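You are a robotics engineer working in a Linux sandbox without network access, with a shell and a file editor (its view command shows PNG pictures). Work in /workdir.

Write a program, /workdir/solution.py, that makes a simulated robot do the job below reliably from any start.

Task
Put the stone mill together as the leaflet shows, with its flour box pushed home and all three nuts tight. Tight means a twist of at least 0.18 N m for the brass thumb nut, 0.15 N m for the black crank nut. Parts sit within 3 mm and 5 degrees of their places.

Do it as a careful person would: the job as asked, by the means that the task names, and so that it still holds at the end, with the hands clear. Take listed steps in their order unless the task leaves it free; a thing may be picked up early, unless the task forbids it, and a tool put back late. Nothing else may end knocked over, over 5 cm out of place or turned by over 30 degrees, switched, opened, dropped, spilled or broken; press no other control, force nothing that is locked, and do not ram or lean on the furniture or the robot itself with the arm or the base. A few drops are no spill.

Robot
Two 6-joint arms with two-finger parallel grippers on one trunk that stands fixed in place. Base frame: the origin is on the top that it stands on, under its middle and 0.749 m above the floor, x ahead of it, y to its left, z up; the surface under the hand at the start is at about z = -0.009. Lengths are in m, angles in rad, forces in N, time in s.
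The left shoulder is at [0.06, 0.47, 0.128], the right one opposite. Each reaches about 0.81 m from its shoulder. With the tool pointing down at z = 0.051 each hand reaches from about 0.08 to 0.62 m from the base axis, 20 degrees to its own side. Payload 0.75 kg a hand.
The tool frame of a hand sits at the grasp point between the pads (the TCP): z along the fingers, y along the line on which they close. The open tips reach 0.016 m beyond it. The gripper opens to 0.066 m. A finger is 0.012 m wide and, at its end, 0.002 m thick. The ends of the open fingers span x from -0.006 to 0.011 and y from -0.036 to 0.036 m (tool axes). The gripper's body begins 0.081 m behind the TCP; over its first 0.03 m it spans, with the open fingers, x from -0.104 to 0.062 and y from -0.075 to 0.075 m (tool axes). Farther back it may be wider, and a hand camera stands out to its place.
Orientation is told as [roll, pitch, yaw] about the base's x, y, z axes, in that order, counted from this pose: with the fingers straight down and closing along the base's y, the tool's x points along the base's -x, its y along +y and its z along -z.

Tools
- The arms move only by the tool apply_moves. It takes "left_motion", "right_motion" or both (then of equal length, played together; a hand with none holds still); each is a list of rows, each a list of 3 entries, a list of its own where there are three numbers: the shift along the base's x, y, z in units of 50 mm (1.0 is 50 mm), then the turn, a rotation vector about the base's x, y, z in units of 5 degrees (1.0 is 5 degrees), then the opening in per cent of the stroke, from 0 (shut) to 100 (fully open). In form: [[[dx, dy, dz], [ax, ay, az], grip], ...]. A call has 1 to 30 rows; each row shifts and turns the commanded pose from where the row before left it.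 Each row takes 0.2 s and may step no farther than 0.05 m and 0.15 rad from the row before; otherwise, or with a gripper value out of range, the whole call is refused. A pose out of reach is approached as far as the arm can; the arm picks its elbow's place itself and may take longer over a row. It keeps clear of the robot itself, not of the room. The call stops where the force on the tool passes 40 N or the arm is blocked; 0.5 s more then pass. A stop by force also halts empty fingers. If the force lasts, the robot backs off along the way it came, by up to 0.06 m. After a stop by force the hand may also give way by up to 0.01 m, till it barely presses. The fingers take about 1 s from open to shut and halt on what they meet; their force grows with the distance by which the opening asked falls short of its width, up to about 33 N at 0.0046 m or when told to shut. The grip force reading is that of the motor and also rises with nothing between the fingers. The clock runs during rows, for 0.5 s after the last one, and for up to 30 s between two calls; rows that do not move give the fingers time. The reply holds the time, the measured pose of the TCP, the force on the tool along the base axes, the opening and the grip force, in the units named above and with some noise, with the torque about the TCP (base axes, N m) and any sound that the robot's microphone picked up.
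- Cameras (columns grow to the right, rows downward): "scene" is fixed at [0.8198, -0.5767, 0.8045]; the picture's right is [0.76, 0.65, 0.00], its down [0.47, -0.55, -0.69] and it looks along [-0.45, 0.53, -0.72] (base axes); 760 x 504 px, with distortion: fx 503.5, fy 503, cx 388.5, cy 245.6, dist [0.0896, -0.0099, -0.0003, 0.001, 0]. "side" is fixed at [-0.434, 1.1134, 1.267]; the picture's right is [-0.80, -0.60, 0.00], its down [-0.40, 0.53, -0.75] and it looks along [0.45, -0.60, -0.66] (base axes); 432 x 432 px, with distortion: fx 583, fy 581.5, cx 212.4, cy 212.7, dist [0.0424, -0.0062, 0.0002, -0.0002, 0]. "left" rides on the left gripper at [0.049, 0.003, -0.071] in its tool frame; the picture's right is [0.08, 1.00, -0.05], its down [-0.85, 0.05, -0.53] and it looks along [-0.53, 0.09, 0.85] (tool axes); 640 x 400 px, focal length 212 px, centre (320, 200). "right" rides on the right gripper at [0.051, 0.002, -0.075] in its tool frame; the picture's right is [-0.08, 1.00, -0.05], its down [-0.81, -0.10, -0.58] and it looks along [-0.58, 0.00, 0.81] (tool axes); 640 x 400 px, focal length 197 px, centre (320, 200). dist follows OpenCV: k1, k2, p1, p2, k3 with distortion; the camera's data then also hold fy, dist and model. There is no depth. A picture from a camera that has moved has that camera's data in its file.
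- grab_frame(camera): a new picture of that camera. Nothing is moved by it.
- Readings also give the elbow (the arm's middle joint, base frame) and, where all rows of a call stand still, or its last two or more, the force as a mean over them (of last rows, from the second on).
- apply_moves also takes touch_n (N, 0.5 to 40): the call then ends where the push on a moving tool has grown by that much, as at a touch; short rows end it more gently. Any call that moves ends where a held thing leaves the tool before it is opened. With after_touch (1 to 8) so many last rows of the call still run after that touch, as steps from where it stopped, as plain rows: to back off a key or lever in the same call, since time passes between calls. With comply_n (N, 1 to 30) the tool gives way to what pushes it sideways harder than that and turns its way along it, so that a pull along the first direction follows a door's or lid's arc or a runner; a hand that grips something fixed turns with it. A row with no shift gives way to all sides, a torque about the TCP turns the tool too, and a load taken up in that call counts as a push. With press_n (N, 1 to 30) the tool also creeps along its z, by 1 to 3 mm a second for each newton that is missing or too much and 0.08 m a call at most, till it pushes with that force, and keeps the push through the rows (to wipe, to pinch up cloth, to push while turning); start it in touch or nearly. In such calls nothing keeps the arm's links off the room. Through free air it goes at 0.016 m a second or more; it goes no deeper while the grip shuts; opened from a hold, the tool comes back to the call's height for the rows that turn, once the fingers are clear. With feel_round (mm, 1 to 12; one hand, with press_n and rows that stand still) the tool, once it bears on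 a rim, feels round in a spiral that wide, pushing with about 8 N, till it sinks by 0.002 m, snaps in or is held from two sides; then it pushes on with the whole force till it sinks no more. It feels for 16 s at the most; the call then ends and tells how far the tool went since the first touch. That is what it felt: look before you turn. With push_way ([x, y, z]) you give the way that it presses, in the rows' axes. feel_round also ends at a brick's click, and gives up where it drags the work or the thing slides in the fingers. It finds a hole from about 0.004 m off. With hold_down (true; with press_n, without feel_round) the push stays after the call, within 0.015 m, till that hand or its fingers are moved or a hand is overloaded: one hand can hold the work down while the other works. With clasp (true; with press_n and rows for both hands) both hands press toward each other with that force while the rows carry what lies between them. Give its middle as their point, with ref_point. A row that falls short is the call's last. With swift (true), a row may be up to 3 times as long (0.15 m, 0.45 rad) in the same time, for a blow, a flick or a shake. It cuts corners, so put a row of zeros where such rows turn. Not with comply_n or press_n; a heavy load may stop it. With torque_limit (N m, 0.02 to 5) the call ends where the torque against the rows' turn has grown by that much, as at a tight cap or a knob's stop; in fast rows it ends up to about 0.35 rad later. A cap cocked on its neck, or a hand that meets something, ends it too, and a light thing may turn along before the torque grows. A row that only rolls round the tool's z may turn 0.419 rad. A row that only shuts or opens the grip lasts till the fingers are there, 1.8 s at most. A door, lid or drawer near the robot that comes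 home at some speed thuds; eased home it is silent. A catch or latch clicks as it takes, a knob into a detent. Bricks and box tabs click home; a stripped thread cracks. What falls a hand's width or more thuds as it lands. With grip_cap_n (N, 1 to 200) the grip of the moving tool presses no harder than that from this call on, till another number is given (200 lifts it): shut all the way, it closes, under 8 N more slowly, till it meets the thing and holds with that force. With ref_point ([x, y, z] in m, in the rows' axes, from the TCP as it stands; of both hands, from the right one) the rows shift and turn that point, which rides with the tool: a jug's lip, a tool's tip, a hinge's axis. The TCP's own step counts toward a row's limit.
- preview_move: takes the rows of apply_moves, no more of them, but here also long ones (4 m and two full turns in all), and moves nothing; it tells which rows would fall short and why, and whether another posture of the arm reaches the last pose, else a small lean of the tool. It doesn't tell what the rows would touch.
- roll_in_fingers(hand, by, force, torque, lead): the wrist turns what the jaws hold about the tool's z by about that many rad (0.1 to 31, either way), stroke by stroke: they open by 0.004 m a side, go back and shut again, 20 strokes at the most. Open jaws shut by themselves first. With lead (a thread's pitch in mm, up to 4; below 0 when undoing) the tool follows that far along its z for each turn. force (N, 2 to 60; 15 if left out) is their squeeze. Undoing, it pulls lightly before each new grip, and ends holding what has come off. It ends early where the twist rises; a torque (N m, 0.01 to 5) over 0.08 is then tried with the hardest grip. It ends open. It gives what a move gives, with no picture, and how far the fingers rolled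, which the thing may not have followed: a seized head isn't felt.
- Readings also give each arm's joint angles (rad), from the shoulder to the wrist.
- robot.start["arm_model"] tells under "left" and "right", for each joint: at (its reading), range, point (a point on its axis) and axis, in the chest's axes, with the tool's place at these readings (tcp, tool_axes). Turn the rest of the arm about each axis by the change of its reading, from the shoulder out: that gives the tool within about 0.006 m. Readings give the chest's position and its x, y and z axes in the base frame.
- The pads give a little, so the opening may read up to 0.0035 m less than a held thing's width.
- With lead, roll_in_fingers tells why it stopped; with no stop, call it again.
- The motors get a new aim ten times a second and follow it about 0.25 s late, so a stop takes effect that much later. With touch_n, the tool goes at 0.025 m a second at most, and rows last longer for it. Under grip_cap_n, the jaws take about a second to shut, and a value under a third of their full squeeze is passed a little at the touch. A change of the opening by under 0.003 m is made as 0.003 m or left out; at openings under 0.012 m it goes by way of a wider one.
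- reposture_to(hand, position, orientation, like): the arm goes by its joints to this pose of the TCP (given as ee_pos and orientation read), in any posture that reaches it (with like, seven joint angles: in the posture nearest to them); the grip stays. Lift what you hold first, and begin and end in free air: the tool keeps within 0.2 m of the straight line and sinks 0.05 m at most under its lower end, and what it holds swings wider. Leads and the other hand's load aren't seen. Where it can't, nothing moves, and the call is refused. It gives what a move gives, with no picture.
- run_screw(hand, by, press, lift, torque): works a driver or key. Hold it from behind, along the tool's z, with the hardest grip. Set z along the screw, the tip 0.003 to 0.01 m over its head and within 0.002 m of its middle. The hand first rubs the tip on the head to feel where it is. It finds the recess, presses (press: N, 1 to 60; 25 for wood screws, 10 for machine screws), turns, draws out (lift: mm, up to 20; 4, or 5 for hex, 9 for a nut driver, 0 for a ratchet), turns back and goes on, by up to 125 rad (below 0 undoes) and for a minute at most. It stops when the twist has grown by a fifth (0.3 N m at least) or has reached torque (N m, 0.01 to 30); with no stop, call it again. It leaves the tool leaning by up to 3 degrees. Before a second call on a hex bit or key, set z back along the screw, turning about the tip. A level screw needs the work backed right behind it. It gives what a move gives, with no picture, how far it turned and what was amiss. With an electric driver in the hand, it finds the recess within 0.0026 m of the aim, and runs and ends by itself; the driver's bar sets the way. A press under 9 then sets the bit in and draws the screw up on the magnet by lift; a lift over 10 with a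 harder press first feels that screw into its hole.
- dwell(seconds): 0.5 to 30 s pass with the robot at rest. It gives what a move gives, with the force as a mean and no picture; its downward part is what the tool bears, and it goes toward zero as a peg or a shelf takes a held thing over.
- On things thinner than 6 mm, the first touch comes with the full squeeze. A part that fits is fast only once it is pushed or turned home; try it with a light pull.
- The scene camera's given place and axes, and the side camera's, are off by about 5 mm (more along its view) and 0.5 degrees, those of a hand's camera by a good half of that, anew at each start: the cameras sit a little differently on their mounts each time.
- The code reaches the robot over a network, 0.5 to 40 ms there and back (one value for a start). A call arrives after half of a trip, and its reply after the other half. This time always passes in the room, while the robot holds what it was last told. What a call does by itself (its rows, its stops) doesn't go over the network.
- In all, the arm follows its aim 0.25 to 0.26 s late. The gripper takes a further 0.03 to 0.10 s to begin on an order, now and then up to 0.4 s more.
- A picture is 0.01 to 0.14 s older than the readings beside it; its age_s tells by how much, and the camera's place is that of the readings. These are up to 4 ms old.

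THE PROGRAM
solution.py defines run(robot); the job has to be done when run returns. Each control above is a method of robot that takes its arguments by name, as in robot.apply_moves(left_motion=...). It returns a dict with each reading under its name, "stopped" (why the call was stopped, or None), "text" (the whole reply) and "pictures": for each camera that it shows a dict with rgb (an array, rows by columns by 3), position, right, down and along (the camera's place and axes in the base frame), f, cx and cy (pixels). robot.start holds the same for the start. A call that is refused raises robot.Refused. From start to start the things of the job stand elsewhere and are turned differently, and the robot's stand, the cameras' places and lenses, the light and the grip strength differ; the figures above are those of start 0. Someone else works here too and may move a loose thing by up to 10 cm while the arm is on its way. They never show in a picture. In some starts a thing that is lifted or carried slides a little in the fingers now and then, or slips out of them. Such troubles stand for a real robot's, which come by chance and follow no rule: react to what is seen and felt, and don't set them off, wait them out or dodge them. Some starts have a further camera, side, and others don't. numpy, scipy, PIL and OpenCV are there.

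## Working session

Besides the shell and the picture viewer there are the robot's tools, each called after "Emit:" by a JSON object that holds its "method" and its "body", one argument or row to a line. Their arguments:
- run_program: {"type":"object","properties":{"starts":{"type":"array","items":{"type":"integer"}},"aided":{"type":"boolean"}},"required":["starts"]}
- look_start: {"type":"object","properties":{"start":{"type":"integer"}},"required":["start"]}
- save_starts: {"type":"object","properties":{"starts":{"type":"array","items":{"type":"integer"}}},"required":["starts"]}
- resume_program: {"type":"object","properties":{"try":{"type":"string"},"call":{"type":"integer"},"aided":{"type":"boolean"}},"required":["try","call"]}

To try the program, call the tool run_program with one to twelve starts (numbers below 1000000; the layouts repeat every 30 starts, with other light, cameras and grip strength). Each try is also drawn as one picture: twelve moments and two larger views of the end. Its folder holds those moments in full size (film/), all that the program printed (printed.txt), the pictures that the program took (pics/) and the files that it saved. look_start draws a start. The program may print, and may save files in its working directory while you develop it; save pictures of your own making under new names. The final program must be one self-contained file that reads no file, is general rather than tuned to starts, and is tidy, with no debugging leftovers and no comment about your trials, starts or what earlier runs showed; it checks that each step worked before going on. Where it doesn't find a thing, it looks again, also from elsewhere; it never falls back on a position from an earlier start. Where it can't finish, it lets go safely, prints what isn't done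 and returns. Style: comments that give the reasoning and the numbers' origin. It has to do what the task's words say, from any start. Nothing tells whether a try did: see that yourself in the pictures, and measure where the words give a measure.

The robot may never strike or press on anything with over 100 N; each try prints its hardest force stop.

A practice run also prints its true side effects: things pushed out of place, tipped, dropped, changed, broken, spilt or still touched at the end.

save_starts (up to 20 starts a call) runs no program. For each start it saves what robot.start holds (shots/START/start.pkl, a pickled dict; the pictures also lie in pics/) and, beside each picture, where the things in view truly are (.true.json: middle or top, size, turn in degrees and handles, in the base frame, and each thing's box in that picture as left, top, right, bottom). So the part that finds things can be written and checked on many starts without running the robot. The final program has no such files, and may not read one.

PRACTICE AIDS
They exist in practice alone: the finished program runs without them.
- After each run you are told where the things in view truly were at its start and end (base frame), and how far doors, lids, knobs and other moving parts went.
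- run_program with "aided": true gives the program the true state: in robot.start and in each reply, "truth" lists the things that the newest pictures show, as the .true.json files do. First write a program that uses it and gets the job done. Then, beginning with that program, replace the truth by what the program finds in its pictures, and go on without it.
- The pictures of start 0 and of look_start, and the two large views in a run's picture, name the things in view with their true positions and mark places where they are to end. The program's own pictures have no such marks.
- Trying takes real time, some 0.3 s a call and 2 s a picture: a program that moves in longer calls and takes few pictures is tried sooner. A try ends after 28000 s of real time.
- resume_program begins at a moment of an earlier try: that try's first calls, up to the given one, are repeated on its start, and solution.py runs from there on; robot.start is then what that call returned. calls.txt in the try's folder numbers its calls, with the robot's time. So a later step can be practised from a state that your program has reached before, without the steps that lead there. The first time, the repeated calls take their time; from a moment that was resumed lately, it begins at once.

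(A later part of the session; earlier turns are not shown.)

View /workdir/view/a.png

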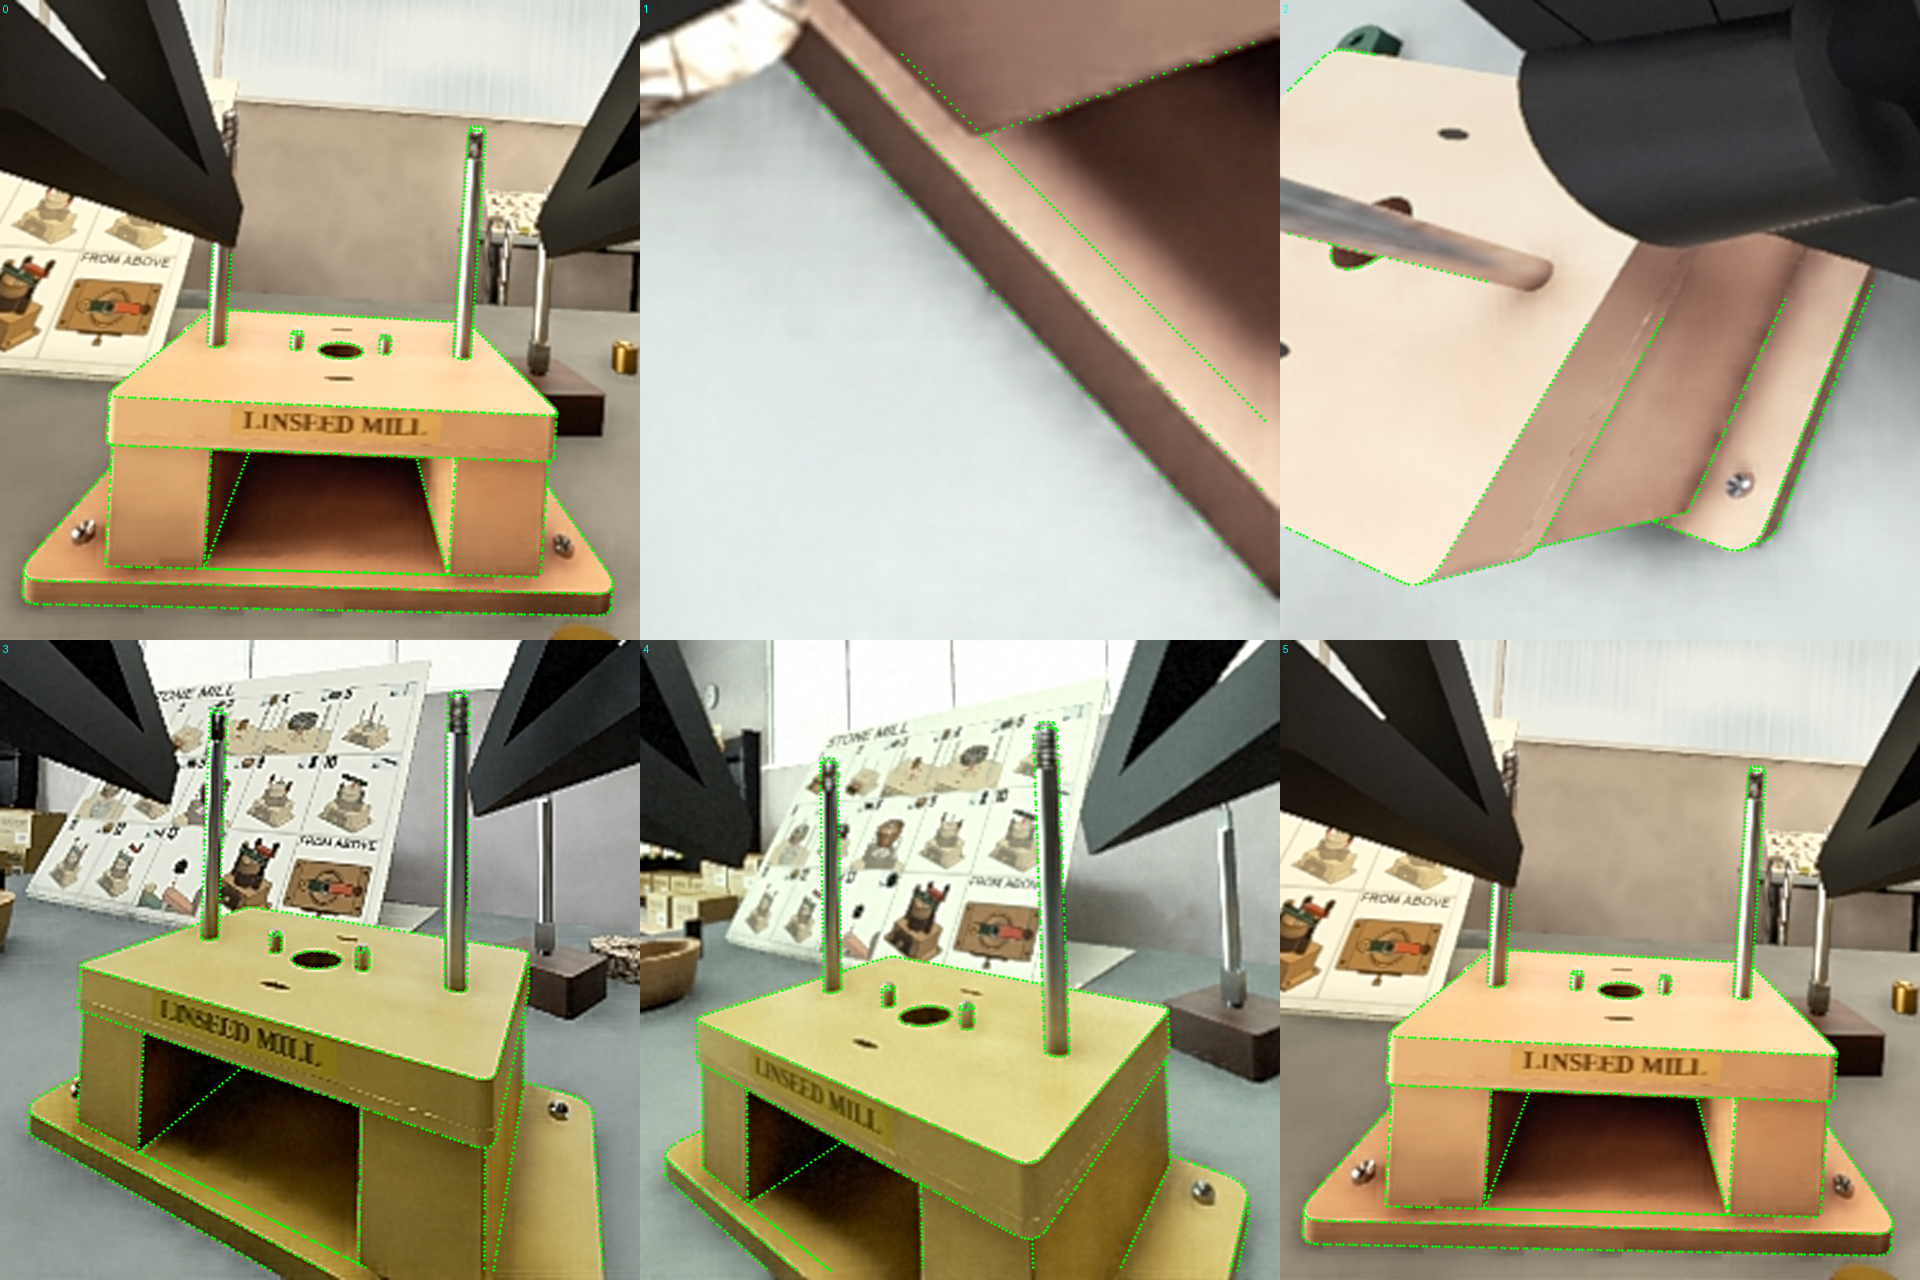

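```bash
cd /workdir && wc -l src/*.py dev/*.py && cat src/a_geometry.py src/b_parts.py
```

```text
   236 src/a_geometry.py
    99 src/b_parts.py
   209 src/c_vision.py
   291 src/d_arm.py
   161 src/e_bench.py
   150 src/f_mill.py
   113 src/h_plans.py
    68 src/i_hands.py
    23 dev/closeups.py
    31 dev/errmodel.py
    21 dev/errmodel2.py
    19 dev/fitbase.py
    23 dev/fitbase2.py
    25 dev/fitbase3.py
    24 dev/fitfing.py
    22 dev/fitparts.py
    20 dev/grip.py
    27 dev/head0.py
   125 dev/hooks.py
    25 dev/kin.py
     5 dev/leadplot.py
   124 dev/lib.py
    21 dev/mock.py
    18 dev/mont.py
    18 dev/plantest.py
    12 dev/play.py
    12 dev/play2.py
    50 dev/shapes.py
    10 dev/tab.py
    10 dev/truth.py
    11 dev/x_noise.py
    18 dev/x_one.py
    35 dev/x_views.py
  2056 total
import contextlib
import functools
import itertools

import cv2
import numpy as np
from scipy import ndimage
from scipy.optimize import least_squares, linear_sum_assignment
from scipy.spatial.transform import Rotation

MM = 0.001
DEG = np.pi / 180
UP = np.array([0.0, 0.0, 1.0])


# ======================================================================================
# Poses (4 x 4 matrices) and solids
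# ======================================================================================

def make_pose(axes, origin):
    """This and the next four also work on stacks of poses."""
    pose = np.zeros(np.broadcast_shapes(np.shape(axes)[:-2], np.shape(origin)[:-1]) + (4, 4))
    pose[..., :3, :3], pose[..., :3, 3], pose[..., 3, 3] = axes, origin, 1
    return pose


def shift(x=0.0, y=0.0, z=0.0):
    return make_pose(np.eye(3), np.stack(np.broadcast_arrays(x, y, z), -1))


def turn(axis, angle):
    """Rotation about the x (0), y (1) or z (2) axis."""
    i, j = (axis + 1) % 3, (axis + 2) % 3
    pose = np.tile(np.eye(4), np.shape(angle) + (1, 1))
    pose[..., i, i] = pose[..., j, j] = np.cos(angle)
    pose[..., j, i], pose[..., i, j] = np.sin(angle), -np.sin(angle)
    return pose


def inverse(pose):
    axes = np.swapaxes(pose[..., :3, :3], -1, -2)
    return make_pose(axes, -(axes @ pose[..., :3, 3:])[..., 0])


def apply(pose, points):
    origin = pose[..., None, :3, 3] if np.ndim(points) > 1 else pose[..., :3, 3]
    return np.asarray(points) @ np.swapaxes(pose[..., :3, :3], -1, -2) + origin


def combinations(*choices):
    """Flat arrays that hold every combination of the choices."""
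    return [values.ravel() for values in np.meshgrid(*choices, indexing="ij")]


def nudged(pose, step):
    """The pose shifted by step[:3] and turned about its own origin by step[3:] (base axes)."""
    axes = cv2.Rodrigues(np.array(step[3:], float))[0] @ pose[:3, :3]
    return make_pose(axes, pose[:3, 3] + step[:3])


def step_between(start, end):
    """The step for which nudged(start, step) is end."""
    rotation = Rotation.from_matrix(end[:3, :3] @ start[:3, :3].T).as_rotvec()
    return np.r_[end[:3, 3] - start[:3, 3], rotation]


def heading(pose):
    return np.arctan2(pose[..., 1, 0] - pose[..., 0, 1], pose[..., 0, 0] + pose[..., 1, 1])


def lean(pose):
    return np.arccos(np.clip(pose[..., 2, 2], -1, 1))


def wrap(angle, period=2 * np.pi):
    return (angle + period / 2) % period - period / 2


def norm(vectors):
    return np.linalg.norm(vectors, axis=-1)


def unit(vectors):
    return vectors / np.maximum(norm(vectors), 1e-12)[..., None]


def outline(circles, sides):
    """Corners of the convex outline round circles (x, y, r), listed anticlockwise."""
    circles = np.array(circles, float)
    if len(circles) == 1:
        arcs = [np.arange(sides) * 2 * np.pi / sides]
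    else:
        gap = np.roll(circles, -1, 0) - circles
        leave = np.arctan2(gap[:, 1], gap[:, 0]) - np.arccos(-gap[:, 2] / norm(gap[:, :2]))
        spans = (leave - np.roll(leave, 1)) % (2 * np.pi)
        arcs = [np.linspace(end - span, end, 2 + int(span * sides / 7) if r else 1)
                for end, span, r in zip(leave, spans, circles[:, 2])]
    return np.vstack([[x, y] + r * np.c_[np.cos(a), np.sin(a)]
                      for (x, y, r), a in zip(circles, arcs)])


def disc(radius, x=0.0, y=0.0):
    return [(x, y, radius)]


def oblong(x0, x1, y0, y1, r=0.0):
    return [(x1 - r, y0 + r, r), (x1 - r, y1 - r, r), (x0 + r, y1 - r, r), (x0 + r, y0 + r, r)]


def square(half, r=0.0):
    return oblong(-half, half, -half, half, r)


class Prism:
    """A convex piece between an outline at z0 and the same (or a top) outline at z1."""

    def __init__(self, circles, z0, z1, top=None, sides=24, frame=np.eye(4)):
        low, high = outline(circles, sides), outline(top or circles, sides)
        n = len(low)
        self.corners = apply(frame, np.r_[np.c_[low, [z0] * n], np.c_[high, [z1] * n]])
        low, high = self.corners[:n], self.corners[n:]
        walls = unit(np.cross(np.roll(low, -1, 0) - low, high - low))
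        self.normals = np.vstack([walls, -frame[:3, 2], frame[:3, 2]])
        self.offsets = np.sum(self.normals * np.vstack([low, low[0], high[0]]), 1)
        self.middle = self.corners.mean(0)
        self.radius = norm(self.corners - self.middle).max()
        i, j = np.arange(n), (np.arange(n) + 1) % n
        # One row an edge: its two corners, then its two faces.
        self.edges = np.vstack([np.c_[i, j, i, [n] * n], np.c_[i + n, j + n, i, [n + 1] * n],
                                np.c_[j, j + n, i, j]])

    def distance(self, points):
        """Below 0 inside. Outside: to the farthest face's plane, then along it to the face."""
        heights = points @ self.normals.T - self.offsets
        face, height = heights.argmax(-1), heights.max(-1)
        cosines = self.normals @ self.normals.T
        sines = np.sqrt(np.maximum(1 - cosines ** 2, 1e-4))
        aside = ((heights - height[..., None] * cosines[face]) / sines[face]).max(-1)
        return np.where(height > 0, np.hypot(height, aside), height)

    def crossing(self, eye, rays):
        """Where the rays enter and leave the piece, as shares of their length."""
        slope = rays @ self.normals.T
        share = (self.offsets - self.normals @ eye) / np.where(slope == 0, 1e-12, slope)
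        return (np.where(slope < 0, share, 0).max(1).clip(0, None),
                np.where(slope >= 0, share, 1).min(1).clip(None, 1))


def rod(radius, z0, z1, x=0.0, y=0.0, top=None, **options):
    """An upright cylinder, or a cone if its top has another radius."""
    options.setdefault("sides", 16 if radius < 9 else 24 if radius < 20 else 40)
    return Prism(disc(radius, x, y), z0, z1, top=top and disc(top, x, y), **options)


class Shape:
    """Convex pieces less convex holes, in mm, with points along all edges that can show."""

    def __init__(self, pieces, holes=(), spacing=1.0):
        self.pieces, self.holes = list(pieces), list(holes)
        self.corners = np.vstack([piece.corners for piece in self.pieces])
        self.low, self.high = self.corners.min(0), self.corners.max(0)
        self.middle = (self.low + self.high) / 2
        self.radius = norm(self.corners - self.middle).max()
        rows = []
        for prism in self.pieces + self.holes:
            a, b = prism.corners[prism.edges[:, 0]], prism.corners[prism.edges[:, 1]]
            count = np.ceil(norm(b - a) / spacing).astype(int).clip(1, None)
            k = np.repeat(np.arange(len(a)), count)
            share = np.concatenate([(np.arange(c) + 0.5) / c for c in count])[:, None]
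            rows.append(np.hstack([a[k] + share * (b - a)[k], (b - a)[k] / count[k, None],
                                   prism.normals[prism.edges[k, 2]],
                                   prism.normals[prism.edges[k, 3]]]))
        rows = np.vstack(rows)
        rows = rows[np.abs(self.distance(rows[:, :3])) < 0.05]
        # A small ring round an edge lies half inside the solid where the surface is smooth;
        # such an edge shows only as an outline. Clearly more or less than half is a crease.
        across = np.cross(unit(rows[:, 3:6]), rows[:, 6:9])
        inside = sum(self.distance(rows[:, :3] + 0.3 * (np.cos(a) * across
                                                        + np.sin(a) * rows[:, 6:9])) < 0
                     for a in (np.arange(12) + 0.5) * np.pi / 6)
        keep = (inside > 0) & (inside < 12)
        self.points, self.tangents, self.face_a, self.face_b = np.hsplit(rows[keep], 4)
        self.crease = np.abs(inside[keep] - 6) >= 2

    def distance(self, points):
        distance = np.min([piece.distance(points) for piece in self.pieces], 0)
        for hole in self.holes:
            distance = np.maximum(distance, -hole.distance(points))
        return distance

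    def hides(self, eye, points):
        """Which points have more than 0.7 mm of this solid between them and the eye."""
        rays = points - eye
        hidden = np.zeros(len(points), bool)
        for piece in self.pieces:
            near = np.flatnonzero(~hidden & (norm(np.cross(unit(rays), piece.middle - eye))
                                             < piece.radius))
            enter, leave = piece.crossing(eye, rays[near])
            near, enter, leave = (values[leave > enter] for values in (near, enter, leave))
            if len(near):
                solid = leave - enter
                for hole in self.holes:
                    start, end = hole.crossing(eye, rays[near])
                    solid -= (np.minimum(end, leave) - np.maximum(start, enter)).clip(0, None)
                hidden[near] = solid * norm(rays[near]) > 0.7
        return hidden


class Body:
    """A shape at a pose; scale is the thing's size over the shape's."""

    def __init__(self, name, shape, pose, scale=1.0):
        self.name, self.shape, self.pose, self.scale = name, shape, pose, scale

    def at(self, pose):
        return Body(self.name, self.shape, pose, self.scale)

    def to_world(self, points):
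        return apply(self.pose, np.asarray(points) * self.scale * MM)

    def to_shape(self, points):
        return (points - self.pose[:3, 3]) @ self.pose[:3, :3] / (self.scale * MM)

    @property
    def middle(self):
        return self.to_world(self.shape.middle)

    @property
    def radius(self):
        return self.shape.radius * self.scale * MM

    def distance(self, points):
        return self.shape.distance(self.to_shape(points)) * self.scale * MM

    def hides(self, eye, points):
        return self.shape.hides(self.to_shape(eye), self.to_shape(points))


# ======================================================================================
# The mill's parts and the leaflet's order
# ======================================================================================
# Sizes are in mm, measured by fitting these solids to close pictures. A mill is some percent
# larger or smaller as a whole; that scale is measured on its base.

MAST = Shape([rod(52, -10, 25), rod(25, 25, 900)], spacing=100)
ARM_FOOT = Shape([Prism(square(100), -10, 12), rod(70, 12, 75), rod(55, 75, 165)], spacing=100)
LEAFLET = Shape([Prism(oblong(-210, 210, -96, 96), 0, 265, top=oblong(-210, 210, 40, 96))], spacing=20)


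def bore(radius, z0, z1, x=0.0, y=0.0, top=None):
    return rod(radius, z0 - 0.01, z1 + 0.01, x, y, top)


def pair(make, radius, z0, z1, y):
    return [make(radius, z0, z1, 0, -y), make(radius, z0, z1, 0, y)]


# The mill's frame: under the middle of the base, the studs along y, the box's opening at -x.
FRONT, DECK, STUD = -51.5, 65.0, 56.0
BASE = Shape([Prism(oblong(-54, 54, -75.7, 75.7, 4.5), 49.4, DECK, sides=12),
              Prism(oblong(-57, 57, -99.1, 99.1, 8.3), 0, 7.5, sides=16),
              Prism(oblong(FRONT, -FRONT, -73.3, 73.3), 7.5, 49.4),
              *pair(rod, 3.8, DECK, 166.5, STUD), *pair(rod, 3.1, 166.5, 169.5, STUD),
              *pair(rod, 2.2, DECK, DECK + 6, 20)],
             [bore(10, DECK - 12, DECK), Prism(oblong(FRONT - 0.01, 46, -41.2, 41.2), 7.5, 49.4)],
             spacing=1.5)
KNOB = shift(z=22) @ turn(1, -np.pi / 2)
SHAPES = {
    "box": Shape([Prism(oblong(0, 92, -40, 40), 0, 38.5), Prism(oblong(-8, 0, -47, 47), 0, 40),
                  rod(3, 8, 20, frame=KNOB), rod(8.7, 20, 30.3, frame=KNOB)],
                 [Prism(oblong(4.2, 87.8, -35.8, 35.8), 4.8, 38.51)], spacing=1.5),
    "bush": Shape([rod(10, 0, 22.1), rod(10, 22.1, 24, top=9.2)],
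                  [bore(5.2, 4, 22.4), bore(5.2, 22.4, 24, top=6.8)]),
    "bed": Shape([rod(29, 0, 16)], [bore(10.55, 0, 16), *pair(bore, 3.25, 0, 16, 20)]),
    "spindle": Shape([rod(4.9, 0, 22), Prism(square(5.2), 22, 43), rod(4.9, 43, 129),
                      Prism(square(3.35), 129, 141), rod(2.8, 141, 148.4)], spacing=0.7),
    "runner": Shape([rod(29, 0, 19)],
                    [Prism(square(5.6), -0.01, 19.01), *pair(bore, 3.65, 0, 19, 13.5)]),
    "casing": Shape([rod(39.8, 0, 44), Prism([(0, -STUD, 12), (0, STUD, 12)], 0, 44)],
                    [bore(33.1, 0, 44), *pair(bore, 4.65, 0, 44, STUD)]),
    "hopper": Shape([rod(37.2, 7.5, 43, top=42), rod(30.1, 0, 7.5)],
                    [bore(35.2, 21.3, 43, top=36.8), rod(16.9, 2.5, 21.3, top=35.2, sides=40),
                     rod(16.9, -0.01, 2.51, sides=40)]),
    "pillar": Shape([rod(10, 0, 44)], [bore(5.1, 0, 44)]),
    "bridge": Shape([Prism([(0, -STUD, 11.8), (0, 0, 14), (0, STUD, 11.8), (0, 0, 14)], 0, 10)],
                    [bore(5.75, 0, 10), *pair(bore, 4.85, 0, 10, STUD)]),
    "thumb nut": Shape([rod(12.7, 4, 15), rod(8.3, 0, 4)], [bore(4.2, 0, 15)]),
    "crank": Shape([Prism([(0, 0, 12), (78, 0, 9)], 0, 12), rod(5.85, 12, 31, 78, top=11.4, sides=24),
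                    rod(11.4, 31, 46, 78, top=12), rod(12, 46, 52, 78, top=8)],
                   [Prism(square(3.7), -0.01, 12.01)]),
    "crank nut": Shape([rod(12.5, 3.5, 15), rod(12.5, 15, 18.5, top=11), rod(7.5, 0, 3.5)],
                       [bore(3.2, 0, 12)]),
    "block": Shape([Prism(square(30, 4), 0, 26, sides=12)], [bore(5.6, 4, 26)], spacing=1.5),
}
# How many equal looks a part has in a full turn; 24 stands for round.
LOOKS = {"box": 1, "crank": 1, "bed": 2, "casing": 2, "bridge": 2, "runner": 2, "spindle": 4,
         "block": 4, "bush": 24, "hopper": 24, "pillar": 24, "thumb nut": 24, "crank nut": 24}
TURNING = ("spindle", "runner", "crank", "crank nut")

# Ways to hold a part: the pads' middle, the width between them, the turns of that hold about
# the part's axis (at 0 the fingers close along the part's y), and the lean of the wall held.
ROUND, FULL_TURN = range(0, 180, 15), range(0, 360, 15)
HOLDS = {
    "box": [((0, 1.9, 29), 12.2, [90], 0)],
    "bush": [((0, 0, 19), 20, ROUND, 0)],
    "bed": [((0, 0, 9), 58, ROUND, 0)],
    "spindle": [((0, 0, 115), 9.8, ROUND, 0)],
    "runner": [((0, 0, 11), 58, ROUND, 0)],
    "casing": [((0, 36.45, 42), 6.7, [90, 270], 0), ((51, 0, 30), 24, [90, 270], 0)],
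    "hopper": [((0, 38.4, 33), 4.6, FULL_TURN, -6)],
    "pillar": [((0, 0, 35), 20, ROUND, 0)],
    "bridge": [((0, 0, 7), 28, [90], 0)],
    "thumb nut": [((0, 0, 10), 26, ROUND, 0)],
    "crank": [((28, 0, 7.5), 22, [0], 0)],
    "crank nut": [((0, 0, 11), 25, ROUND, 0)],
}


class Seat:
    """A part's place in the mill's frame. Its gates are the heights over that place at which
    it meets something that it has to slide over or into."""

    def __init__(self, name, place, gates, yaw=0.0):
        self.name, self.place, self.gates, self.yaw = name, place, gates, yaw


SEATS = [Seat("box", (FRONT, 0, 7.5), []), Seat("bush", (0, 0, 53), [12]),
         Seat("bed", (0, 0, DECK), [12, 6]), Seat("spindle", (0, 0, 59), [18]),
         Seat("runner", (0, 0, 81), [126.4, 107, 21]), Seat("casing", (0, 0, DECK), [143, 104.5]),
         Seat("hopper", (0, 0, 101.5), [106, 7.5]),
         Seat("pillar", (0, -STUD, 109), [60.5]), Seat("pillar", (0, STUD, 109), [60.5]),
         Seat("bridge", (0, 0, 153), [54.4, 35, 16.5]),
         Seat("thumb nut", (0, -STUD, 163), [6.5]), Seat("thumb nut", (0, STUD, 163), [6.5]),
         Seat("crank", (0, 0, 188), [19.4, 12], -np.pi / 2), Seat("crank nut", (0, 0, 200), [7.4])]
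LANE = Shape([Prism(oblong(FRONT - 150, FRONT, -58, 58), 0, 60)], spacing=100)
```

```bash
cd /workdir && cat src/c_vision.py
```

```text
# ======================================================================================
# Pictures, and fitting a solid's edges to them
# ======================================================================================

class View:
    """A picture with its camera; blockers are solids known to stand in the way."""

    def __init__(self, picture, pose=None, blockers=()):
        self.picture = picture
        self.smooth = cv2.GaussianBlur(picture["rgb"].astype(np.float32), (0, 0), 0.6)
        axes = np.c_[picture["right"], picture["down"], picture["along"]]
        told = make_pose(Rotation.from_matrix(axes).as_matrix(), picture["position"])
        self.pose = told if pose is None else pose
        self.focal = np.array([picture["f"], picture.get("fy", picture["f"])])
        self.centre = np.array([picture["cx"], picture["cy"]]) - 0.5  # to array indices
        self.lens = picture.get("dist", (0, 0))[:2]
        self.size = np.array(self.smooth.shape[1::-1])
        self.blockers = list(blockers)

    @property
    def eye(self):
        return self.pose[:3, 3]

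    def project(self, points):
        local = (points - self.eye) @ self.pose[:3, :3]
        flat = local[..., :2] / np.maximum(local[..., 2:], 1e-4)
        r2 = np.sum(flat ** 2, -1, keepdims=True).clip(0, 2)
        return flat * (1 + self.lens[0] * r2 + self.lens[1] * r2 ** 2) * self.focal + self.centre

    def rays(self, pixels):
        flat = bent = (pixels - self.centre) / self.focal
        for _ in range(4):
            r2 = np.sum(flat ** 2, -1, keepdims=True)
            flat = bent / (1 + self.lens[0] * r2 + self.lens[1] * r2 ** 2)
        return unit(np.concatenate([flat, np.ones_like(flat[..., :1])], -1)) @ self.pose[:3, :3].T

    def sample(self, pixels, image=None):
        pixels = np.asarray(pixels, np.float32)
        image = self.smooth if image is None else image
        grid = pixels.reshape(len(pixels), -1, 2)
        values = cv2.remap(image, grid, None, cv2.INTER_LINEAR, borderMode=cv2.BORDER_REPLICATE)
        return values.reshape(pixels.shape[:-1] + image.shape[2:])

    def shows(self, points, others=()):
        pixels = self.project(points)
        shown = np.all((pixels > 3) & (pixels < self.size - 4), 1)
        for body in self.blockers + list(others):
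            aside = norm(np.cross(unit(points - self.eye), body.middle - self.eye))
            near = shown & (aside < body.radius)
            if near.any():
                shown[near] = ~body.hides(self.eye, points[near])
        return shown

    def edges(self, body, others=(), gap=2.0):
        """Points and directions (base frame) of the body's visible edges, some pixels apart."""
        shape = body.shape
        sight = body.to_shape(self.eye) - shape.points
        rim = np.sum(shape.face_a * sight, 1) * np.sum(shape.face_b * sight, 1) < 0
        points = body.to_world(shape.points[shape.crease | rim])
        along = shape.tangents[shape.crease | rim] @ body.pose[:3, :3].T * body.scale * MM
        length = norm(self.project(points + along) - self.project(points)).clip(0, gap)
        keep = np.diff(np.floor(np.cumsum(length) / gap), prepend=0) > 0
        keep[keep] = self.shows(points[keep], [body, *others])
        return points[keep], unit(along[keep])

    def edge_maps(self):
        """How clear an edge of each of 12 directions lies within 2 px of each pixel."""
        gx, gy = (cv2.Sobel(self.smooth, cv2.CV_32F, i, 1 - i, scale=1 / 8) for i in (1, 0))
        xx, xy, yy = (gx * gx).sum(2), (gx * gy).sum(2), (gy * gy).sum(2)
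        strength = edge_strength(np.sqrt(xx + yy), self.smooth.mean(2))
        twice = np.arctan2(2 * xy, xx - yy)
        maps = (strength * np.cos(twice - np.float32(k * np.pi / 6)).clip(0, 1) ** 4
                for k in range(12))
        return [cv2.blur(cv2.dilate(np.uint8(255 * m), np.ones((3, 3))), (3, 3)) for m in maps]

    def shift_scores(self, points, along, reach):
        """The mean edge map under the points, for every shift of the picture up to reach."""
        pixels = self.project(points)
        du, dv = (self.project(points + 1e-4 * along) - pixels).T
        bins = np.round(np.arctan2(du, -dv) * 12 / np.pi).astype(int) % 12
        scores = np.zeros((2 * reach + 1,) * 2, np.float32)
        for (u, v), k in zip(np.round(pixels).astype(int) - reach, bins):
            patch = self.edge_maps[k][max(v, 0):v + 2 * reach + 1, max(u, 0):u + 2 * reach + 1]
            scores[max(-v, 0):, max(-u, 0):][:patch.shape[0], :patch.shape[1]] += patch
        return scores / (255 * max(len(points), 1))

    def contrast(self, points, along, reach):
        """The change of colour across edges, every half pixel out to reach on both sides."""
        pixels = self.project(points)
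        lengthwise = unit(self.project(points + 1e-4 * along) - pixels)
        across = lengthwise[:, ::-1] * [1, -1]
        offsets = np.arange(-2 * reach - 2, 2 * reach + 3) / 2
        line = pixels[:, None] + offsets[:, None] * across[:, None]
        colour = sum(self.sample(line + k * lengthwise[:, None]) for k in (-1, 0, 1)) / 3
        change = norm(colour[:, 2:] - colour[:, :-2])
        return offsets[1:-1], across, change, colour[:, 1:-1].mean(2)


def edge_strength(change, brightness):
    """0 to 1; a step of about 5 % of the local brightness a pixel counts half."""
    return change ** 2 / (change ** 2 + (3 + 0.06 * brightness) ** 2)


def match_edges(view, points, along, spread):
    """For each edge point: pixels to the likeliest edge in the picture, its weight, and how
    that distance changes as the point moves."""
    offsets, across, change, brightness = view.contrast(points, along, int(2.5 * spread) + 1)
    before, here, after = change[:, :-2], change[:, 1:-1], change[:, 2:]
    # Sharpened pictures ring beside a strong edge; such side peaks aren't edges.
    strongest = ndimage.maximum_filter1d(change, 9, axis=1)[:, 1:-1]
    peak = (here >= before) & (here > after) & (here > 0.45 * strongest)
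    place = offsets[1:-1] + 0.25 * (before - after) / np.minimum(before + after - 2 * here, -1e-6)
    weight = peak * edge_strength(here, brightness[:, 1:-1]) * np.exp(-0.5 * (place / spread) ** 2)
    best = np.arange(len(points)), weight.argmax(1)
    pixels = view.project(points)
    slope = np.stack([np.sum((view.project(points + 1e-5 * axis) - pixels) * across, 1) / 1e-5
                      for axis in np.eye(3)], 1)
    return np.where(weight[best] > 0, place[best], 0), weight[best], slope


class Fit:
    """A fitted pose, the share of the edges that the pictures bear out, and the pictures'
    information (inverse covariance) on a step of that pose."""

    def __init__(self, pose, support=0.0, count=0, information=np.zeros((6, 6))):
        self.pose, self.support, self.count, self.information = pose, support, count, information


def fit_pose(views, bodies, leeway, others=(), spreads=(3, 2, 1.3, 0.8), prior=None, pivot=None):
    """Move bodies (as one) till their edges lie on the pictures'. leeway is the standard
    deviation of three shifts, and of three turns about the pivot, from the first one's prior."""
    start = pose = bodies[0].pose
    prior = start if prior is None else prior
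    freedoms = np.eye(6)
    if pivot is not None:
        freedoms[:3, 3:] = np.cross(prior[:3, 3] - pivot, np.eye(3)).T
    stiffness = freedoms.T @ np.diag(1 / np.maximum(leeway, 1e-6) ** 2) @ freedoms
    for k, spread in enumerate(spreads):
        if k in (0, len(spreads) - 2):  # what is visible changes little on the way
            moved = [body.at(pose @ inverse(start) @ body.pose) for body in bodies]
            seen = []
            for view in views:
                found = [view.edges(body, [*others, *(b for b in moved if b is not body)])
                         for body in moved]
                points, along = (np.vstack(part) for part in zip(*found))
                if len(points):
                    seen.append((view, apply(inverse(pose), points), along @ pose[:3, :3]))
            if sum(len(points) for _, points, _ in seen) < 6:
                return Fit(start)
        for _ in range(3):
            rows = []
            for view, points, along in seen:
                arm = points @ pose[:3, :3].T
                miss, weight, slope = match_edges(view, arm + pose[:3, 3],
                                                  along @ pose[:3, :3].T, spread)
                rows.append(np.c_[miss, weight, slope, np.cross(arm, slope)])
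            rows = np.vstack(rows)
            # Neighbouring points err together, so each counts as being good to 1.5 px only.
            weighted = rows[:, 2:] * rows[:, 1:2] / max(spread, 1.5) ** 2
            information = weighted.T @ rows[:, 2:]
            pull = weighted.T @ rows[:, 0] + stiffness @ step_between(pose, prior)
            pose = nudged(pose, np.linalg.solve(information + stiffness, pull))
    return Fit(pose, rows[:, 1].mean(), len(rows), information)


def search(views, body, poses, reach, slop=0.0, others=()):
    """Slide the body from each pose over the table by up to reach. Gives (score, pose) for the
    best place of each, best first. Each picture may be off by slop, in m at the body."""
    steps = np.linspace(-reach, reach, 2 * int(reach / 0.001) + 1)
    moves = np.transpose(combinations(steps, steps, [0]))
    results = []
    for pose in poses:
        total, weights = np.zeros(len(moves)), 2.0  # a few points alone must not win
        for view in views:
            points, along = view.edges(body.at(pose), others, gap=3.5)
            if len(points) > 5:
                middle = points.mean(0)
                pixels = np.round(view.project(middle + moves) - view.project(middle)).astype(int)
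                play = int(slop * view.focal[0] / norm(middle - view.eye))
                span = min(np.abs(pixels).max() + play, 90)
                scores = ndimage.maximum_filter(view.shift_scores(points, along, span), 2 * play + 1)
                column, row = (pixels + span).clip(0, 2 * span).T
                total += np.sqrt(len(points)) * scores[row, column]
                weights += np.sqrt(len(points))
        results.append((total.max() / weights, shift(*moves[total.argmax()]) @ pose))
    return sorted(results, key=lambda result: -result[0])


def sight_search(view, body, reach):
    """The body's pose that suits a picture whose camera may be turned by some degrees."""
    def swung(pose, step):
        return nudged(shift(*view.eye), step) @ shift(*-view.eye) @ pose

    best, sight = (0.0, body.pose), body.middle - view.eye
    for roll, zoom in itertools.product(np.arange(-6, 7, 2) * DEG, (-0.06, -0.02, 0.02, 0.06)):
        pose = swung(body.pose, np.r_[zoom * sight, roll * unit(sight)])
        for span in (reach, 8):
            points, along = view.edges(body.at(pose), gap=5)
            if len(points) < 20:
                break
            _, score, _, peak = cv2.minMaxLoc(view.shift_scores(points, along, span))
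            seen = view.rays(view.project(points.mean(0)) + peak - span)
            pose = swung(pose, np.r_[0, 0, 0, np.cross(unit(points.mean(0) - view.eye), seen)])
        else:
            best = max(best, (score, pose), key=lambda result: result[0])
    return best[1]
```

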